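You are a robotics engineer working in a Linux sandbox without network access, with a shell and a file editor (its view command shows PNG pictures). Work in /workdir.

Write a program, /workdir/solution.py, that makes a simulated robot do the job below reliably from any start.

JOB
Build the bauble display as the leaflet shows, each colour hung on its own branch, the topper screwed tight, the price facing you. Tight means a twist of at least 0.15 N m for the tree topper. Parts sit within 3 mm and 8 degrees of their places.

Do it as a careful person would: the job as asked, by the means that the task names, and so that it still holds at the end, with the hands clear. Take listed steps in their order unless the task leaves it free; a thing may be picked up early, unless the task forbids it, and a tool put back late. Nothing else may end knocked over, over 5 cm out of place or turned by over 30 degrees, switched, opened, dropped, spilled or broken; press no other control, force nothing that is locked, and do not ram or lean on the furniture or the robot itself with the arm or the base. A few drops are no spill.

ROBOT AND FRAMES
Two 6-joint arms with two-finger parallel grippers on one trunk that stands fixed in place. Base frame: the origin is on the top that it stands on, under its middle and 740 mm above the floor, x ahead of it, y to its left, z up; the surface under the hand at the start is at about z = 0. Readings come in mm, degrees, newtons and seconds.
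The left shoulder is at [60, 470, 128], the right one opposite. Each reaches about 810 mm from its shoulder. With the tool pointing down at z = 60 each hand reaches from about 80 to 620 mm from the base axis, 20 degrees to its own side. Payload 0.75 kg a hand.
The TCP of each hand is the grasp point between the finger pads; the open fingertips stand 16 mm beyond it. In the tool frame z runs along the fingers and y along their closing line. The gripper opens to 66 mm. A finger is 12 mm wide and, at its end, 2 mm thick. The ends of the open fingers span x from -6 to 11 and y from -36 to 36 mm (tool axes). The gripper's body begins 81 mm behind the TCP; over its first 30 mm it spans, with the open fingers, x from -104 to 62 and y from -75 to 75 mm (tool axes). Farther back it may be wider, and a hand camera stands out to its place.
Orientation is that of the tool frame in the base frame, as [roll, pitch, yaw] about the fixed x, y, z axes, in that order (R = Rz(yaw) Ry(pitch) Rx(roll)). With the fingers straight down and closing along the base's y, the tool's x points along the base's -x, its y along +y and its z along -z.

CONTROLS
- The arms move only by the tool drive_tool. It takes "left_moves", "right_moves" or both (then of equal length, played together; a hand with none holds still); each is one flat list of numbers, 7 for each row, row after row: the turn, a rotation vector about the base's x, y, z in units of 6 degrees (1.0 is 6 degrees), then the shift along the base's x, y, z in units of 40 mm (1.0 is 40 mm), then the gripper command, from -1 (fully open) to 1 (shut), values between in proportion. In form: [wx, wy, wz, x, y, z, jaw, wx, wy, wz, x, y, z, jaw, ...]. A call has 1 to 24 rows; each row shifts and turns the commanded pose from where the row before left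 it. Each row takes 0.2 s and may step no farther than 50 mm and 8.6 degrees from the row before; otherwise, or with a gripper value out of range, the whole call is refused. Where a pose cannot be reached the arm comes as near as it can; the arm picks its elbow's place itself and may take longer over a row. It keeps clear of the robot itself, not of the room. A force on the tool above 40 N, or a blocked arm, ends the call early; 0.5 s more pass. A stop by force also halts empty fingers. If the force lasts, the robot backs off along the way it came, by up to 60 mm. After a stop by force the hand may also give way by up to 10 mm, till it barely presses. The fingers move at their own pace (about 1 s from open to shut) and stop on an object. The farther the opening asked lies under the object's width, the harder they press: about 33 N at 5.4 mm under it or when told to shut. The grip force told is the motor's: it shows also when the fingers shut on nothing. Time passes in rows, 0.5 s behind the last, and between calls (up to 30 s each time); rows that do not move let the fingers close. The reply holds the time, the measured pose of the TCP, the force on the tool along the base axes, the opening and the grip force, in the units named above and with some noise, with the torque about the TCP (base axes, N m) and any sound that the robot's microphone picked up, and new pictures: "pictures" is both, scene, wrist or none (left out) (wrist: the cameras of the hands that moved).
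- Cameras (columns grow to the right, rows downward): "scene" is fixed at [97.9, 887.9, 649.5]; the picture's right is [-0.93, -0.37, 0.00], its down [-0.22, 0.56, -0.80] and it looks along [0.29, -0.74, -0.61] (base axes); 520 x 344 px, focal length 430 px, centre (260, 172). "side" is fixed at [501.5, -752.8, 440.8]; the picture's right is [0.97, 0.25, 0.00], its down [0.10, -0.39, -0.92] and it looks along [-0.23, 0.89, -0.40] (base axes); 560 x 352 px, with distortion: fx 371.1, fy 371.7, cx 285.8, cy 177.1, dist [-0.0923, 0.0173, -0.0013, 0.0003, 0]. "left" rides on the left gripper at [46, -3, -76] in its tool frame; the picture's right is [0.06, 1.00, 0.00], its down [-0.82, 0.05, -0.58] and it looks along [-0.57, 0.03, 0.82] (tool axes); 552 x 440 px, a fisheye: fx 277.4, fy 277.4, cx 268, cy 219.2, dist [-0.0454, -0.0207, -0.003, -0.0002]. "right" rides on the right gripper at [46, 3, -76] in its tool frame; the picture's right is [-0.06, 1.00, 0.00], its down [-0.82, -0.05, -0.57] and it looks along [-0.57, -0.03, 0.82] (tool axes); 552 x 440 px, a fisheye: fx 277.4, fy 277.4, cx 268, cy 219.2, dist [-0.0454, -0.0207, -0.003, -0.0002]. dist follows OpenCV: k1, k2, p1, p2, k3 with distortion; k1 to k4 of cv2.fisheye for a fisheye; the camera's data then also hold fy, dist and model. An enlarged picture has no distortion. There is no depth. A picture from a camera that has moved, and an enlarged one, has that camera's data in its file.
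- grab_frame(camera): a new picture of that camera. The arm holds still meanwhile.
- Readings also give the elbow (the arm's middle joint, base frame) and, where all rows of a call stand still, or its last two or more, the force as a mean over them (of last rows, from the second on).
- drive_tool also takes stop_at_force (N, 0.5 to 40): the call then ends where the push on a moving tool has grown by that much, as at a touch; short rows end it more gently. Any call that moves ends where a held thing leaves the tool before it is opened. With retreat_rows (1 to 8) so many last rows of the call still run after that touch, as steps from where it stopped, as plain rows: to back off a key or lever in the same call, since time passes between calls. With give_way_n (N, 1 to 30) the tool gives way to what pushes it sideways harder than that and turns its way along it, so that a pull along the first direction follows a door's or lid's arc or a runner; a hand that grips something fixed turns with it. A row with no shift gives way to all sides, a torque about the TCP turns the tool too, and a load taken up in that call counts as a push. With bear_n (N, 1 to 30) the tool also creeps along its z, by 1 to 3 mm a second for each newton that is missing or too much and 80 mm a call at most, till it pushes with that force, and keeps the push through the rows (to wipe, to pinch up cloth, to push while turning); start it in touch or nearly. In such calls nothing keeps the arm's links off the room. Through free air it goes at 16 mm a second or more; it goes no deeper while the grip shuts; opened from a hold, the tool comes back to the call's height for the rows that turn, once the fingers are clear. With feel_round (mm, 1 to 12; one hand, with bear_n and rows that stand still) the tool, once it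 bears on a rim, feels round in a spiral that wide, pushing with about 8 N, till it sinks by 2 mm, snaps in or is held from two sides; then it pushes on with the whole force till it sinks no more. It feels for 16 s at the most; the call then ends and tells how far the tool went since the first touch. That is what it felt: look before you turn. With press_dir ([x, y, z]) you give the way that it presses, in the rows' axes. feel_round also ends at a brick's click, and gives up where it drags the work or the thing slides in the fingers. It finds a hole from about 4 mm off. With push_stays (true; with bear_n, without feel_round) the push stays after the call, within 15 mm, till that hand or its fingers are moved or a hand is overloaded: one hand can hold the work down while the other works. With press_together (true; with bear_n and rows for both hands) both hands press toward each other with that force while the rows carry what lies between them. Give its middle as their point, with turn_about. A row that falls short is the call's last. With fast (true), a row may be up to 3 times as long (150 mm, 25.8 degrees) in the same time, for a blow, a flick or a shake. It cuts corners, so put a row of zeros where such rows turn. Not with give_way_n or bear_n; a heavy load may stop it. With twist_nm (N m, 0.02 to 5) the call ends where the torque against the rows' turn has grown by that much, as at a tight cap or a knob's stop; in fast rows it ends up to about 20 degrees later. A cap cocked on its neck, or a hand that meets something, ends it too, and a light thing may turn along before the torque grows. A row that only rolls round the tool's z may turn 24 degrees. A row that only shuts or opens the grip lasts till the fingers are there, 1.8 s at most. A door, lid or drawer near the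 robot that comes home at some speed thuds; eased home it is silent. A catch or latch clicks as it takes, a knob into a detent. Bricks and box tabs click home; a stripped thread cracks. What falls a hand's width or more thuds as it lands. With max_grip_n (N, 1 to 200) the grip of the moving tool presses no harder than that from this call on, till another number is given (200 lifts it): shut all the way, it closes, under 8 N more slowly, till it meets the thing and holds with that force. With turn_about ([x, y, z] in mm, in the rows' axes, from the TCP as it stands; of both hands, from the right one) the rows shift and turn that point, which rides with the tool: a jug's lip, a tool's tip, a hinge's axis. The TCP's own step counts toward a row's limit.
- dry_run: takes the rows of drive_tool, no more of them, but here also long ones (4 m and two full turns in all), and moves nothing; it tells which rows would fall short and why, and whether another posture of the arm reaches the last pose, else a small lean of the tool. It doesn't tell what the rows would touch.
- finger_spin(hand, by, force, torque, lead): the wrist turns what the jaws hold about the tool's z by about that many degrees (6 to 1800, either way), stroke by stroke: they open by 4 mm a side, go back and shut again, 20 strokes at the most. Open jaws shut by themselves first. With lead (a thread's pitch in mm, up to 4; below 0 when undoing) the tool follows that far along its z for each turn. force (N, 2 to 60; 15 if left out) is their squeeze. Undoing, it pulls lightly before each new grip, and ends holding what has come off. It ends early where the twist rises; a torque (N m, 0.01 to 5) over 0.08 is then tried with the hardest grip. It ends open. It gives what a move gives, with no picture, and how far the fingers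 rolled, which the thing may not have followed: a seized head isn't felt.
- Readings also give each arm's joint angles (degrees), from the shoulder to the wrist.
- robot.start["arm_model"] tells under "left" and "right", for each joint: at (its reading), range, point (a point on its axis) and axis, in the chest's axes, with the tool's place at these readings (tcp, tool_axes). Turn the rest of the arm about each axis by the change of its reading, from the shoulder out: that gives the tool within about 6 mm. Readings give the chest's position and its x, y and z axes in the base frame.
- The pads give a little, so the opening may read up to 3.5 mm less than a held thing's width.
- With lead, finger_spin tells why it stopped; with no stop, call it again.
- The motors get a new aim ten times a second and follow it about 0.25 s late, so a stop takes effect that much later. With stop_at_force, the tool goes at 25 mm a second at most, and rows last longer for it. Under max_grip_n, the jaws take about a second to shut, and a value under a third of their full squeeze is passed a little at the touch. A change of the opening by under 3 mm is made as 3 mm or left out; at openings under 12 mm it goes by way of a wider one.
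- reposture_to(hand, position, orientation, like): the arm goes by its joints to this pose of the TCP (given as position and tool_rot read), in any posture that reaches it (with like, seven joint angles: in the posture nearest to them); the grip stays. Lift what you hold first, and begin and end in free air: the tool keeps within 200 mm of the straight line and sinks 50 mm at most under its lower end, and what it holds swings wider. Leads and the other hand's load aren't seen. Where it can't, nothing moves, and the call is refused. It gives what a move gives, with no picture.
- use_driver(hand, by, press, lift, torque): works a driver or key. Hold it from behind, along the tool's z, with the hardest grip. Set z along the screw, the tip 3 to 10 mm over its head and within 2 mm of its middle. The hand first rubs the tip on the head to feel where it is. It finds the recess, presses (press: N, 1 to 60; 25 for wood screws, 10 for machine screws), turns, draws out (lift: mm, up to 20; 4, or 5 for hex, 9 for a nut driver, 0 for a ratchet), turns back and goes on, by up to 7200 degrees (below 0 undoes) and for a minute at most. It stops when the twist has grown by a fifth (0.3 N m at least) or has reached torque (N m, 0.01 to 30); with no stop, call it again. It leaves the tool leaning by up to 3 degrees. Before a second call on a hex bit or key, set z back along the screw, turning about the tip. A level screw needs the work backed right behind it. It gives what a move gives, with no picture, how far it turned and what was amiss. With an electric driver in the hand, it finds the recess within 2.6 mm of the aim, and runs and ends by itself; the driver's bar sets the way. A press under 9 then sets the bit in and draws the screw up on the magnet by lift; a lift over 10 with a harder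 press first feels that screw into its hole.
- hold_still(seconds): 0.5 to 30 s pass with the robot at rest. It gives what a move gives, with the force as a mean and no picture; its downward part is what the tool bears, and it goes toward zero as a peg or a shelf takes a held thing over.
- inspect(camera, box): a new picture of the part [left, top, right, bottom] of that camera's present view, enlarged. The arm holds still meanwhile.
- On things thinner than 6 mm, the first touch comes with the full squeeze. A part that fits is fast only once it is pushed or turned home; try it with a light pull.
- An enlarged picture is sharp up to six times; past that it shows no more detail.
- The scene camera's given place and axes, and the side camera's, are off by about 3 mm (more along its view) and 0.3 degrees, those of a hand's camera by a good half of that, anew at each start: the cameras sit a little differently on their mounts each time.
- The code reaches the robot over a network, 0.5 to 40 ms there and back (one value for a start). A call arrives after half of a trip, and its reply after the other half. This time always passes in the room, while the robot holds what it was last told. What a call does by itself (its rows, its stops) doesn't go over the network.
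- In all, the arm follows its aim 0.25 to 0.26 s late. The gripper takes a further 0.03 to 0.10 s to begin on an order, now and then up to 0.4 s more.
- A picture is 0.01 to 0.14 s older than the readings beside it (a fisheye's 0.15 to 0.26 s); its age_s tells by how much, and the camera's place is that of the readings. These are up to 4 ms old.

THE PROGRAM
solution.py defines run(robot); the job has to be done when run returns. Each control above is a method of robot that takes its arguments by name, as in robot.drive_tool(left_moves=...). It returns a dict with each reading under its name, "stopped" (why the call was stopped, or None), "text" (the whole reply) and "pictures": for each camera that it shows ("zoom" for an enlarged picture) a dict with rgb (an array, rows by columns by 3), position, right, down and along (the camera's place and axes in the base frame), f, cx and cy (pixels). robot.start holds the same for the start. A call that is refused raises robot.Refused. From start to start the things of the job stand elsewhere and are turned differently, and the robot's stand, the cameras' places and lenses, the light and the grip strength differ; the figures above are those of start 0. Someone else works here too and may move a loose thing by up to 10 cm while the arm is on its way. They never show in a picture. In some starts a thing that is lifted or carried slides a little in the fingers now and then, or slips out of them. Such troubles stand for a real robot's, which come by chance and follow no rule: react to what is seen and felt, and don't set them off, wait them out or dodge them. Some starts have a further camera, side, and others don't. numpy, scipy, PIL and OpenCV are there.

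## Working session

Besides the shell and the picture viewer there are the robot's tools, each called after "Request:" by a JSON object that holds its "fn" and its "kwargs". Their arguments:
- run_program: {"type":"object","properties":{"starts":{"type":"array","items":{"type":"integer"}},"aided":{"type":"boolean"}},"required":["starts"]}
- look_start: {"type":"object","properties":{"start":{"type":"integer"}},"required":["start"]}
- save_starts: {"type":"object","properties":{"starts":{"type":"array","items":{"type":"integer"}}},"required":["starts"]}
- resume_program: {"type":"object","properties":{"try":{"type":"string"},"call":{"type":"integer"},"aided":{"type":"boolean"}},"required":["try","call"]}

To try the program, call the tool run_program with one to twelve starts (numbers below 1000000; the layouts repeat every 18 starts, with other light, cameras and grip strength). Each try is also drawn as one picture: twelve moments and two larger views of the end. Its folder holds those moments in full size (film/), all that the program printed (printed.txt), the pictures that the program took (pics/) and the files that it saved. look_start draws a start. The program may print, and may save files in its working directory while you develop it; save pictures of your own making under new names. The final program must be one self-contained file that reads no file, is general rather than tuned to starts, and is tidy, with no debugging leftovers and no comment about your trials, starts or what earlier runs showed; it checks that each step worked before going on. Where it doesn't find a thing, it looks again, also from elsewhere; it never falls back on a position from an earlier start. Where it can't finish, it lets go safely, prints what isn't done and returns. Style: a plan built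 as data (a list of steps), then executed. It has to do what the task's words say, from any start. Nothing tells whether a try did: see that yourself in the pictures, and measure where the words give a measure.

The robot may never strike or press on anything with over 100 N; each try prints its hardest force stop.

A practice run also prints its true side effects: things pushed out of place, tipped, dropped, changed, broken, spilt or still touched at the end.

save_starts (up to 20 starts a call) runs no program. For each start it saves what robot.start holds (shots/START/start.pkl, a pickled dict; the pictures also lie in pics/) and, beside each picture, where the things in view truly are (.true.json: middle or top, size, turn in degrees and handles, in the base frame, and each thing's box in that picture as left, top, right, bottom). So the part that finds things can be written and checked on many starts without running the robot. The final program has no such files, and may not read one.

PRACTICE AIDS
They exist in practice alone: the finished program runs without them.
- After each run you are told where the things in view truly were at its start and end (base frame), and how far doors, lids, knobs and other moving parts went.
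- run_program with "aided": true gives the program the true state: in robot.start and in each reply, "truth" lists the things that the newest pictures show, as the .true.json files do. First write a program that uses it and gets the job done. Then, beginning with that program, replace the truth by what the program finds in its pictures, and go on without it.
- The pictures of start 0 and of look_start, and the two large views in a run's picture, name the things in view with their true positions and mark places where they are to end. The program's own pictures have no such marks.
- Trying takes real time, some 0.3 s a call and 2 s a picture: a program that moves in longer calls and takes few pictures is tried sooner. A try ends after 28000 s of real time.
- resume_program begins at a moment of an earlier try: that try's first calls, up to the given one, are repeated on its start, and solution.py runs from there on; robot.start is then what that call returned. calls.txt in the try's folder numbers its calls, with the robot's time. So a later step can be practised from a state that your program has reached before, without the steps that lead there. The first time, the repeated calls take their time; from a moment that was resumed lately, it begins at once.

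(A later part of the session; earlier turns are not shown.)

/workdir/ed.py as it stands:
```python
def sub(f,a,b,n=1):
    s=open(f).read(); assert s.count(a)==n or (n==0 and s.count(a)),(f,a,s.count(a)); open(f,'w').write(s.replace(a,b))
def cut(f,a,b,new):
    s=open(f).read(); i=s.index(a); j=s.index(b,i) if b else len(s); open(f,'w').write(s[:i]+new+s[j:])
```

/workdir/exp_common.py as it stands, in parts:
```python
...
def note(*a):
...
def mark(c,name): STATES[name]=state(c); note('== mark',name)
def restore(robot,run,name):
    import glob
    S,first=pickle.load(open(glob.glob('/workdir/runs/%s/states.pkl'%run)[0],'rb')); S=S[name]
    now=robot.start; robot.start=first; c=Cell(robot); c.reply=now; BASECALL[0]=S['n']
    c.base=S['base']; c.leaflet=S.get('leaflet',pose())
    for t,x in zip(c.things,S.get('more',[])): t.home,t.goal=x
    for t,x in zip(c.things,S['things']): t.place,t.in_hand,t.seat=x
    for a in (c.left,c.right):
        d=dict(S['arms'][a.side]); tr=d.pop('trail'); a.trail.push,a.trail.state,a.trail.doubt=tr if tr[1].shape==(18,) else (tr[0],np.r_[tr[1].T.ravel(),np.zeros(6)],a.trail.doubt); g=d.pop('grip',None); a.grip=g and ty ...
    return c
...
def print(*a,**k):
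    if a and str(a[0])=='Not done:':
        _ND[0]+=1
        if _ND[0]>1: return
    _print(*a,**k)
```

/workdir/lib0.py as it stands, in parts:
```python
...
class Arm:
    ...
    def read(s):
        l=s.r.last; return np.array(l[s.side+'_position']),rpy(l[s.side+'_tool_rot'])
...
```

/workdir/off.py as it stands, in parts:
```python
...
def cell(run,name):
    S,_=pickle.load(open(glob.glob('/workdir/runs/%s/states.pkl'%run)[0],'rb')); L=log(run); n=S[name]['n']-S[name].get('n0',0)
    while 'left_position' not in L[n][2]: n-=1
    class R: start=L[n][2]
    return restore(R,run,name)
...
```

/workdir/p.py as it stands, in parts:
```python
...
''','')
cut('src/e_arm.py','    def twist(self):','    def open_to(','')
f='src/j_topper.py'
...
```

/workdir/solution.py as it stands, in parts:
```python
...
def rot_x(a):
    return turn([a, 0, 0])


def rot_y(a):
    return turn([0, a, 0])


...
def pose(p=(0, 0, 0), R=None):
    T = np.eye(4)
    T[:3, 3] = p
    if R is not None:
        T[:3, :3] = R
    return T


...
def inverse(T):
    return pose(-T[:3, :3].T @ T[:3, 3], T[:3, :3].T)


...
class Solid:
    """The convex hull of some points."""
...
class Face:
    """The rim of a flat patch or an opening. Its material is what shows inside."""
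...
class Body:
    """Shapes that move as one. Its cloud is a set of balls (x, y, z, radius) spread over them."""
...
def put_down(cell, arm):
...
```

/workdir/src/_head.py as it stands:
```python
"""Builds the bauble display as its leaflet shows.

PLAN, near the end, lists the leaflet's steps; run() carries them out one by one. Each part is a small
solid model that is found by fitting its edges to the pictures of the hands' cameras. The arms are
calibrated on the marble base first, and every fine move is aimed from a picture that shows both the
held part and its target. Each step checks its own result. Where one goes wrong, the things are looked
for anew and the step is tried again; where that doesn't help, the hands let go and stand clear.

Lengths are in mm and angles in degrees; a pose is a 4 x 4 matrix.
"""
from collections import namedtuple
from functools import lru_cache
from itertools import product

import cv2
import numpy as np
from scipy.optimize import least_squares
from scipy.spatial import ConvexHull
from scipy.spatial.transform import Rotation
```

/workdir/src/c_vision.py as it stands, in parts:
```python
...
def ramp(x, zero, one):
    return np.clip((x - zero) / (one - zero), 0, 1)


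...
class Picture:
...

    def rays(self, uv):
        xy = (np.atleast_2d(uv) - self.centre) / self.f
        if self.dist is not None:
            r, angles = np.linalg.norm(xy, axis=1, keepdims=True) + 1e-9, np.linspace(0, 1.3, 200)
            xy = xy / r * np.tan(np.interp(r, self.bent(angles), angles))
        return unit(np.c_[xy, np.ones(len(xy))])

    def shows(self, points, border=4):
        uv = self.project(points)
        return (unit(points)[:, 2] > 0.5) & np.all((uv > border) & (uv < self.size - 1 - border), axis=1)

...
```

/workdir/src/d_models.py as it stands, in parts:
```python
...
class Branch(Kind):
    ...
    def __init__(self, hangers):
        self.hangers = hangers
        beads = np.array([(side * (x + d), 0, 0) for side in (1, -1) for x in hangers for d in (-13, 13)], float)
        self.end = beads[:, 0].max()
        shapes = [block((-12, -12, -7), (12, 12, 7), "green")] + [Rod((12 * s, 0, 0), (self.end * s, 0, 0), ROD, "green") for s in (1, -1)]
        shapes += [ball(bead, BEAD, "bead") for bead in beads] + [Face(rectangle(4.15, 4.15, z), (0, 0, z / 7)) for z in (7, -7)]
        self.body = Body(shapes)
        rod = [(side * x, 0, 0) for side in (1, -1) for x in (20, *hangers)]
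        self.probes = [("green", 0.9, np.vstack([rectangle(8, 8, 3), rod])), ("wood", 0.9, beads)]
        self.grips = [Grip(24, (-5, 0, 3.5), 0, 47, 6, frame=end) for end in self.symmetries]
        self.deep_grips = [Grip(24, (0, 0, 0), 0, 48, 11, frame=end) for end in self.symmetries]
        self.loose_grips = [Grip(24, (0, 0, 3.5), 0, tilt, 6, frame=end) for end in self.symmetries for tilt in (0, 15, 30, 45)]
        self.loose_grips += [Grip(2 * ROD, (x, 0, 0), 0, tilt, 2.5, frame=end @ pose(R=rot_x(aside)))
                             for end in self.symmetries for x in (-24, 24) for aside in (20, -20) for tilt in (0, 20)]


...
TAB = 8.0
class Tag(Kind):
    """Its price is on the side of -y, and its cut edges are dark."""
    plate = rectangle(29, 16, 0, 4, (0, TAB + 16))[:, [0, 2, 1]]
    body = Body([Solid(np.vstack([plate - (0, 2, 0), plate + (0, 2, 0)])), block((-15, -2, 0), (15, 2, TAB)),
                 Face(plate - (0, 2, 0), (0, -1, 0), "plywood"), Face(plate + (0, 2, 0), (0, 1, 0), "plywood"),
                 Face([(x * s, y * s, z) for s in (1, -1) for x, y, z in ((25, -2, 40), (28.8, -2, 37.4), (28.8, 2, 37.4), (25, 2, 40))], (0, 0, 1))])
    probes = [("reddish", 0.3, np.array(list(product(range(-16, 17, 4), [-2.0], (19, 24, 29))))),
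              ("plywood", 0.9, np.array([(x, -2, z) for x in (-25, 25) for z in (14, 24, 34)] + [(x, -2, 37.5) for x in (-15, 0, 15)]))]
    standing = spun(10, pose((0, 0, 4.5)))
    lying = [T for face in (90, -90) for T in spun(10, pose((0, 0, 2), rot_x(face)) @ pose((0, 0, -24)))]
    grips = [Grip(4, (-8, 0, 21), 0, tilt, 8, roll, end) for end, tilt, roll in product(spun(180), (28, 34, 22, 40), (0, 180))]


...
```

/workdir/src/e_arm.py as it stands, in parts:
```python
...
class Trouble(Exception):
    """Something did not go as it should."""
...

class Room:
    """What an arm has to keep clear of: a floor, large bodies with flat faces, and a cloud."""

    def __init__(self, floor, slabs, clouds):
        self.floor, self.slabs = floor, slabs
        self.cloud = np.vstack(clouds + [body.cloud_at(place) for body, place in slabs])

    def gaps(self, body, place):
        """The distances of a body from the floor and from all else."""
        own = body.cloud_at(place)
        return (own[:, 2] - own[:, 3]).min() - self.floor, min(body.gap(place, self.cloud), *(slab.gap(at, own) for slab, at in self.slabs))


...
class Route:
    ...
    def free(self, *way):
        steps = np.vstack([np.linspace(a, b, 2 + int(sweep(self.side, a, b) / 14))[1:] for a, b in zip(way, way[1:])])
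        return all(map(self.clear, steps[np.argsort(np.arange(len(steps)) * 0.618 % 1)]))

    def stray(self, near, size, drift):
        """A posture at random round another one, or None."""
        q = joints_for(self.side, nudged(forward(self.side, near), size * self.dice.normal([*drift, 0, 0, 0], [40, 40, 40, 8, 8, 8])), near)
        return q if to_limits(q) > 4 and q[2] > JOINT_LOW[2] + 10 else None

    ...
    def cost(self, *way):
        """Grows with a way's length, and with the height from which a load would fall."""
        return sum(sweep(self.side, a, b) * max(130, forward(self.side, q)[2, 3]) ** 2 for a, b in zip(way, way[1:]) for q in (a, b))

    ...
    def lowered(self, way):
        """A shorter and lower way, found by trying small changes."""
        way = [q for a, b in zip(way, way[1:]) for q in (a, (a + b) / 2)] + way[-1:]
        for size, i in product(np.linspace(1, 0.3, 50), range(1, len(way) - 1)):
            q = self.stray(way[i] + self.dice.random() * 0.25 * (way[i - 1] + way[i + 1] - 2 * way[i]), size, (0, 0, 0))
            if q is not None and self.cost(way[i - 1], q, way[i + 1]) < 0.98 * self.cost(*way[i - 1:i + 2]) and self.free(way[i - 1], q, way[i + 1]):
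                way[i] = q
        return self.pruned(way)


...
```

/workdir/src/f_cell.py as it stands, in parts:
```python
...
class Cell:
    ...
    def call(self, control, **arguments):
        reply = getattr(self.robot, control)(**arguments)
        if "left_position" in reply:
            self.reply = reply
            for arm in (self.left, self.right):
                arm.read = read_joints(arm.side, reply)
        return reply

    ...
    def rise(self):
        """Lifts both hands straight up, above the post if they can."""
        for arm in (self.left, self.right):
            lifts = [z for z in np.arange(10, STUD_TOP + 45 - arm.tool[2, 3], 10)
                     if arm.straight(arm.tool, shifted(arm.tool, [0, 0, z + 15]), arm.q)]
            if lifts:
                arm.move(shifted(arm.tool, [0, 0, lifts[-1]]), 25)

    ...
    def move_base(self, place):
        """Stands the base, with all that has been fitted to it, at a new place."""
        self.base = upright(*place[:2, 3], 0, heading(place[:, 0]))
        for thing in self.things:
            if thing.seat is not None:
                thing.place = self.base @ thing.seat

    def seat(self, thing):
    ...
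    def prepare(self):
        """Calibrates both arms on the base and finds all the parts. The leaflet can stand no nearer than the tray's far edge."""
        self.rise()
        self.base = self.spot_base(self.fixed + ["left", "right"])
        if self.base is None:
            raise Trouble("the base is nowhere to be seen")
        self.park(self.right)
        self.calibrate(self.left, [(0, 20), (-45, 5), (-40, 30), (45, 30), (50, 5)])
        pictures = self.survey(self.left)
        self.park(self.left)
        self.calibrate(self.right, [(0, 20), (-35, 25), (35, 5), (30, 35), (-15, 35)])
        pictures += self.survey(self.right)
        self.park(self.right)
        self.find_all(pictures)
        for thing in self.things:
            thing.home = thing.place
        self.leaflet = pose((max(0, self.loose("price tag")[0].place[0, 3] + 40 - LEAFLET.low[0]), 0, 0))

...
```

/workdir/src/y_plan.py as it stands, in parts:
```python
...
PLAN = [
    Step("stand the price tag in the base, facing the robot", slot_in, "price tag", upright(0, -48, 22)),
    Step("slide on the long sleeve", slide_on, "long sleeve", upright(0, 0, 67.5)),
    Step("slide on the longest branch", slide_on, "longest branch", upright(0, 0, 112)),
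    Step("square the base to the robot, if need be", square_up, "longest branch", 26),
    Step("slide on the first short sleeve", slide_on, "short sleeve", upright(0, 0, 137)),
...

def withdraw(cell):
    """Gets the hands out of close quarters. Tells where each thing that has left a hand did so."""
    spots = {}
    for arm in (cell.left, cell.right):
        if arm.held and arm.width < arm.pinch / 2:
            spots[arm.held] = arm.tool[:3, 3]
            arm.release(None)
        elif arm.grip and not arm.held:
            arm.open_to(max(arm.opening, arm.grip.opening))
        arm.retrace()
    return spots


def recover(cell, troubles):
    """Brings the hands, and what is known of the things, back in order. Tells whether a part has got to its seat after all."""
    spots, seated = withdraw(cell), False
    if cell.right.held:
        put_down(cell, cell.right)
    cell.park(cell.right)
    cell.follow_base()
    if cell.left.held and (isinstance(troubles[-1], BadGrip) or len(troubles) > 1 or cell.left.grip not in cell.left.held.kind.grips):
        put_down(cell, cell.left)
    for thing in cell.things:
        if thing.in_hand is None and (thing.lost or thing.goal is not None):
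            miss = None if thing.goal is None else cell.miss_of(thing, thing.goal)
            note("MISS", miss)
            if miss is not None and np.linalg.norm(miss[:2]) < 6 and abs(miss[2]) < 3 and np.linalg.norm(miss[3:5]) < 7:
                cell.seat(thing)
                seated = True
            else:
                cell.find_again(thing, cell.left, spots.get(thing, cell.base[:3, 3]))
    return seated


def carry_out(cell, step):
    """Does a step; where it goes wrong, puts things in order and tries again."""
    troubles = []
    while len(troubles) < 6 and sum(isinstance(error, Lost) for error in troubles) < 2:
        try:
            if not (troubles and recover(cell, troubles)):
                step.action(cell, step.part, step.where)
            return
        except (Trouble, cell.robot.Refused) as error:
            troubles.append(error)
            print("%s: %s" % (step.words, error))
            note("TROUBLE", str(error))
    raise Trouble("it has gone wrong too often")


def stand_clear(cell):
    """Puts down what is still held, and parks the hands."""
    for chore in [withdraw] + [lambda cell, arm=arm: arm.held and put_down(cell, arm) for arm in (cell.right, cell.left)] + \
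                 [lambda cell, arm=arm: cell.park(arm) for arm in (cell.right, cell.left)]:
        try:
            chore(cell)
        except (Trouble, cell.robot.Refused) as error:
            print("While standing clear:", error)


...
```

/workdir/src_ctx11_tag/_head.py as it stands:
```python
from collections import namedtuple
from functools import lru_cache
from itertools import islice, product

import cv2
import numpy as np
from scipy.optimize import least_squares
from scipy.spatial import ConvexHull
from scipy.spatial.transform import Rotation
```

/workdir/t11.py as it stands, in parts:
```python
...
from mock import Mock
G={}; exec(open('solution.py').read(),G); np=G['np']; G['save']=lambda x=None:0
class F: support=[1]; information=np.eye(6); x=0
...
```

```bash
cd /workdir && python - <<'E'
from ed import *
sub('src/f_cell.py','''        reply = getattr(self.robot, control)(**arguments)
''','''        try:
            reply = getattr(self.robot, control)(**arguments)
        except self.robot.Refused as refusal:
            raise Trouble("the robot has refused a call: %s" % refusal) from refusal
''')
sub('src/f_cell.py','''        self.rise()
        self.base = self.spot_base''','''        for thing in self.things:
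            thing.place = None
        self.rise()
        self.base = self.spot_base''')
sub('src/e_arm.py','''class Room:
''','''# A ValueError comes from a fit to a picture that shows too little.
MISHAPS = (Trouble, ValueError)


class Room:
''')
sub('src/y_plan.py','except (Trouble, cell.robot.Refused) as error','except MISHAPS as error',3)
sub('src/y_plan.py','''note("TROUBLE", str(error))''','''note("TROUBLE", str(error), "" if isinstance(error, Trouble) else traceback.format_exc())''')
cut('src/y_plan.py','def stand_clear',None,'''def get_ready(cell):
    """Calibrates the arms and finds the parts; where that goes wrong, begins again."""
    for _ in range(3):
        try:
            return cell.prepare()
        except MISHAPS as error:
            print("look the table over:", error)
    raise Trouble("the kit cannot be made out")


def empty_hand(cell, arm):
    if arm.held:
        put_down(cell, arm)


def stand_clear(cell):
    """Puts down what is still held, and parks the hands."""
    chores = [(withdraw,)] + list(product((empty_hand, Cell.park), (cell.right, cell.left)))
    for chore, *arguments in chores:
        try:
            chore(cell, *arguments)
        except MISHAPS as error:
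            print("stand clear:", error)


def build(cell, steps):
    try:
        get_ready(cell)
        mark(cell, "ready")
        while steps:
            carry_out(cell, steps[0])
            steps.pop(0)
            mark(cell, "s%d" % (len(PLAN) - len(steps)))
    except Trouble as error:
        print("Stopped:", error)
    finally:
        stand_clear(cell)
        for step in steps:
            print("Not done:", step.words)
''')
sub('src/y_plan.py','''    if cell.right.held:
        put_down(cell, cell.right)
''','''    empty_hand(cell, cell.right)
''')
s=open('src/y_plan.py').read()
blk='''def empty_hand(cell, arm):
    if arm.held:
        put_down(cell, arm)


'''
s=s.replace(blk,'').replace('def withdraw(cell):',blk+'def withdraw(cell):'); open('src/y_plan.py','w').write(s)
sub('exp_common.py',"    now=robot.start; robot.start=first;","    Cell.prepare=lambda s:None\n    now=robot.start; robot.start=first;")
E
cat > mk.sh <<'E'
#!/bin/bash
# mk.sh [experiment.py]
if [ -n "$1" ]; then cat src/_head.py src/[a-y]_*.py exp_common.py $1 > solution.py; else cat src/_head.py src/[a-z]_*.py | grep -vE '^\s*(note|mark)\(' | python tidy.py > solution.py; fi
python -c "import ast;ast.parse(open('solution.py').read())"
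E
cat > tidy.py <<'E'
import sys,re
s=sys.stdin.read()
s=re.sub(r'\n+(# -{20})',r'\n\n\n\1',s)
s=re.sub(r'\n{4,}','\n\n\n',s)
sys.stdout.write(s.rstrip('\n')+'\n')
E
cat > lint.py <<'E'
import ast,re,collections
src=open('solution.py').read(); T=ast.parse(src)
words=collections.Counter(re.findall(r'[A-Za-z_]\w*',re.sub(r'"""(.|\n)*?"""','',src)))
for n in ast.walk(T):
    if isinstance(n,(ast.FunctionDef,ast.ClassDef)) and words[n.name]<2 and not n.name.startswith('__'): print('unused def',n.name)
    if isinstance(n,ast.FunctionDef):
        st={x.id for x in ast.walk(n) if isinstance(x,ast.Name) and isinstance(x.ctx,ast.Store)}|{a.arg for a in n.args.args}
        ld={x.id for x in ast.walk(n) if isinstance(x,ast.Name) and isinstance(x.ctx,ast.Load)}
        if st-ld-{'_','self'}: print('unused in',n.name,st-ld-{'_','self'})
for n in T.body:
    if isinstance(n,ast.Assign):
        for x in ast.walk(n):
            if isinstance(x,ast.Name) and isinstance(x.ctx,ast.Store) and words[x.id]<2: print('unused const',x.id)
st={x.attr for x in ast.walk(T) if isinstance(x,ast.Attribute) and isinstance(x.ctx,ast.Store)}
ld={x.attr for x in ast.walk(T) if isinstance(x,ast.Attribute) and isinstance(x.ctx,ast.Load)}
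print('attrs never read',st-ld)
import builtins
defined={x.id for x in ast.walk(T) if isinstance(x,ast.Name) and isinstance(x.ctx,ast.Store)}|{n.name for n in ast.walk(T) if isinstance(n,(ast.FunctionDef,ast.ClassDef,ast.ExceptHandler))}|{a.arg for a in ast.walk(T) if isinstance(a,ast.arg)}|{(a.asname or a.name) for a in ast.walk(T) if isinstance(a,ast.alias)}|set(dir(builtins))
print('undefined',{x.id for x in ast.walk(T) if isinstance(x,ast.Name)}-defined)
print('lines',src.count('\n'),'longest',max(map(len,src.split('\n'))),'over 140:',sum(len(l)>140 for l in src.split('\n')))
E
./mk.sh && python lint.py
```

```text
unused def run
unused in hides {'margin', 'eye'}
unused in cloud {'spacing'}
unused def rays
attrs never read {'hangers'}
undefined set()
lines 2303 longest 150 over 140: 5
```

```bash
cd /workdir && python - <<'E'
from ed import *
cut('src/c_vision.py','    def rays(self, uv):','    def shows(','')
sub('src/d_models.py','        self.hangers = hangers\n','')
sub('src/y_plan.py','''    except Trouble as error:
        print("Stopped:", error)
    finally:
        stand_clear(cell)
        for step in steps:
            print("Not done:", step.words)
''','''    except Exception as error:
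        print("Stopped:", error)
    stand_clear(cell)
    for step in steps:
        print("Not done:", step.words)
''')
E
./mk.sh && python lint.py; awk 'length>140{print FILENAME":"FNR": "$0}' src/*.py; cat dry.py | head -40
```

```text
unused def run
unused in hides {'eye', 'margin'}
unused in cloud {'spacing'}
attrs never read set()
undefined set()
lines 2294 longest 150 over 140: 5
src/c_vision.py:13:     "brown": lambda u, v, l: ramp(u, 0.04, 0.11) * ramp(u, 0.55, 0.4) * ramp(u + v, -0.08, -0.02) * ramp(v, 0.08, 0.0) * ramp(l, -0.1, -0.4),
src/d_models.py:121: HOOK = np.array([(x, 0, z) for x, z in [(0, 26), (0, 32.5), (-7.5, 40.5), (-7.5, 51), (-5.3, 56.3), (0, 58.5), (5.3, 56.3), (7.5, 51), (7.5, 49.3)]])
src/d_models.py:147:                  Face([(x * s, y * s, z) for s in (1, -1) for x, y, z in ((25, -2, 40), (28.8, -2, 37.4), (28.8, 2, 37.4), (25, 2, 40))], (0, 0, 1))])
src/e_arm.py:117:             if q is not None and self.cost(way[i - 1], q, way[i + 1]) < 0.98 * self.cost(*way[i - 1:i + 2]) and self.free(way[i - 1], q, way[i + 1]):
src/i_tag.py:29:         return seat @ pose(corner + [-along * end, across, TAB + height], rot_x(tip) @ rot_y(dip * end)) @ pose(-corner) @ inverse(arm.held.in_hand)
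# dry.py [layouts]: kinematic run of solution.py with perfect perception
import time,json,sys,pickle,traceback,os
from mock import Mock
LAY=pickle.load(open('layouts.pkl','rb'))
def go(k):
    G={}; exec(compile(open('solution.py').read(),'solution.py','exec'),G); np=G['np']; G['save']=lambda *x:0
    class F: support=[1,1]; counts=[99,99]; information=np.eye(6); x=0
    base,places=LAY[k]; m=Mock(k,G); C=G['Cell']; A=G['Arm']; out=[]; cells=[]
    C.base_in=lambda s,p,y:base if s.base is None else None; G['fit_body']=lambda p,sh,pl,*a,**o:(pl,F); A.calibrate_mount=lambda s:F; A.zoom=lambda s,*a,**k:type('P',(),dict(cover=[],camera=s.tool@s.mount,f=500))()
    C.calibrate=lambda *a:0
    if not os.environ.get('FULL'): C.survey=lambda *a:[]
    def rec(pics,things,**k):
        for t,p in zip(things,places):
            if t.place is None and t.in_hand is None: t.place=p
    G['recognise']=rec; G['note']=lambda *a:out.append(a) if a[0]=='dry' else 0; G['mark']=lambda *a:0
    G['topper_gap']=lambda c,t:(setattr(t,'place',c.base@G['pose']((0,0,269))),0)[1]
    cl=A.close
    def close(s,*f):
        cl(s,*f); tip=G['carry'](s.tool,G['PAD']); ts=[t for t in s.cell.things if t.place is not None]
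        m.span[s.side]=max(0,s.grip.span-1); s.drive([],1); s.pinch=s.width
    A.close=close
    G['print']=lambda *a,**k:out.append(a); G['traceback']=type('T',(),dict(format_exc=lambda:traceback.format_exc()[-int(os.environ.get('TB',70)):],print_exc=staticmethod(lambda file=None:out.append((traceback.format_exc()[-int(os.environ.get('TB',70)):],))))); t=time.time()
    try: G['run'](m)
    except Exception: out.append((traceback.format_exc()[-600:],))
    return f"{k} calls {m.calls} rows {m.rows} {time.time()-t:.0f}s "+' | '.join(' '.join(str(x) for x in a if str(x)!='dry') for a in out if not str(a[0]).startswith('lon('))
if __name__=='__main__':
    from multiprocessing import Pool
    for r in Pool(2).imap(go,list(map(int,sys.argv[1:])) or range(18)): print(r,flush=True)
```

```bash
cd /workdir && python - <<'E'
from ed import *
sub('src/c_vision.py','''    "brown": lambda u, v, l: ramp(u, 0.04, 0.11) * ramp(u, 0.55, 0.4) * ramp(u + v, -0.08, -0.02) * ramp(v, 0.08, 0.0) * ramp(l, -0.1, -0.4),''','''    "brown": lambda u, v, l: (ramp(u, 0.04, 0.11) * ramp(u, 0.55, 0.4) * ramp(u + v, -0.08, -0.02) * ramp(v, 0.08, 0.0)
                              * ramp(l, -0.1, -0.4)),''')
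sub('src/d_models.py','''(-5.3, 56.3), (0, 58.5), (5.3''','''(-5.3, 56.3), (0, 58.5),
                                        (5.3''')
sub('src/d_models.py','''                 Face([(x * s, y * s, z) for s in (1, -1) for x, y, z in ((25, -2, 40), (28.8, -2, 37.4), (28.8, 2, 37.4), (25, 2, 40))], (0, 0, 1))])''','''                 Face(top, (0, 0, 1))])''')
sub('src/d_models.py','''    body = Body([Solid(np.vstack([plate''','''    top = [(x * s, y * s, z) for s in (1, -1) for x, y, z in ((25, -2, 40), (28.8, -2, 37.4), (28.8, 2, 37.4), (25, 2, 40))]
    body = Body([Solid(np.vstack([plate''')
sub('src/e_arm.py','''            q = self.stray(way[i] + self.dice.random() * 0.25 * (way[i - 1] + way[i + 1] - 2 * way[i]), size, (0, 0, 0))
            if q is not None and self.cost(way[i - 1], q, way[i + 1]) < 0.98 * self.cost(*way[i - 1:i + 2]) and self.free(way[i - 1], q, way[i + 1]):
''','''            before, now, after = way[i - 1:i + 2]
            q = self.stray(now + self.dice.random() * 0.25 * (before + after - 2 * now), size, (0, 0, 0))
            if q is not None and self.cost(before, q, after) < 0.98 * self.cost(before, now, after) and self.free(before, q, after):
''')
sub('src/i_tag.py','''        return seat @ pose(corner + [-along * end, across, TAB + height], rot_x(tip) @ rot_y(dip * end)) @ pose(-corner) @ inverse(arm.held.in_hand)''','''        place = seat @ pose(corner + [-along * end, across, TAB + height], rot_x(tip) @ rot_y(dip * end)) @ pose(-corner)
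        return place @ inverse(arm.held.in_hand)''')
sub('src/y_plan.py','''        print("Stopped:", error)
''','''        print("Stopped:", error)
        note("STOPPED", traceback.format_exc())
''')
E
./mk.sh && python lint.py && cp solution.py final_a.py; ./mk.sh full.py; export OMP_NUM_THREADS=1 OPENBLAS_NUM_THREADS=1; timeout 560 python dry.py 0 3 7 11 2>&1 | cut -c1-420
```

```text
unused def run
unused in hides {'eye', 'margin'}
unused in cloud {'spacing'}
attrs never read set()
undefined set()
lines 2299 longest 140 over 140: 0
0 calls 689 rows 3018 88s r longest branch [ 170. -200.] 80 0 | r long branch [ 260. -200.] 120 0 | r topper [170. 220.] 60 0 | re 4 90 | re 3 90 | re 9 90 | re 9 90 | go 10 -90 | go 10 -90 | bl 9 -90 | bl 9 -90 | pi 10 90 | pi 10 90
3 calls 681 rows 2970 98s r longest branch [ 170. -170.] 80 0 | r long branch [ 170. -170.] 80 0 | r shortest branch [ 320. -200.] -60 0 | re 2 -86 | re 4 90 | re 7 -90 | re 9 90 | go 10 -90 | go 10 -90 | bl 9 -90 | bl 9 -90 | pi 10 90 | pi 10 90
7 calls 710 rows 3129 99s r longest branch [ 170. -200.] 80 0 | r long branch [ 170. -200.] 80 0 | r short branch [ 320. -200.] 120 0 | r shortest branch [ 320. -200.] 120 0 | re 3 90 | re 3 90 | re 9 90 | re 9 90 | go 10 -90 | go 10 -90 | bl 10 90 | bl 9 90 | pi 10 -90 | pi 10 -90
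11 calls 645 rows 2777 72s r longest branch [ 170. -170.] 80 0 | r long branch [ 260. -200.] 120 0 | re 4 90 | re 4 90 | re 10 90 | re 10 90 | go 9 -90 | go 9 -90 | bl 9 -90 | bl 9 -90 | pi 10 -90 | pi 10 -90
```

```bash
cd /workdir && cp -r src src_ctx11a && df -h . | tail -1 && du -sh runs && tail -5 solution.py
```

```text
/dev/vda        252G  3.4G   78G   5% /
1.9G	runs
def run(robot):
    robot=Rec(robot)
    try: build(Cell(robot),list(PLAN))
    except Exception: print(traceback.format_exc()[-700:])
    finally: save(robot)
```

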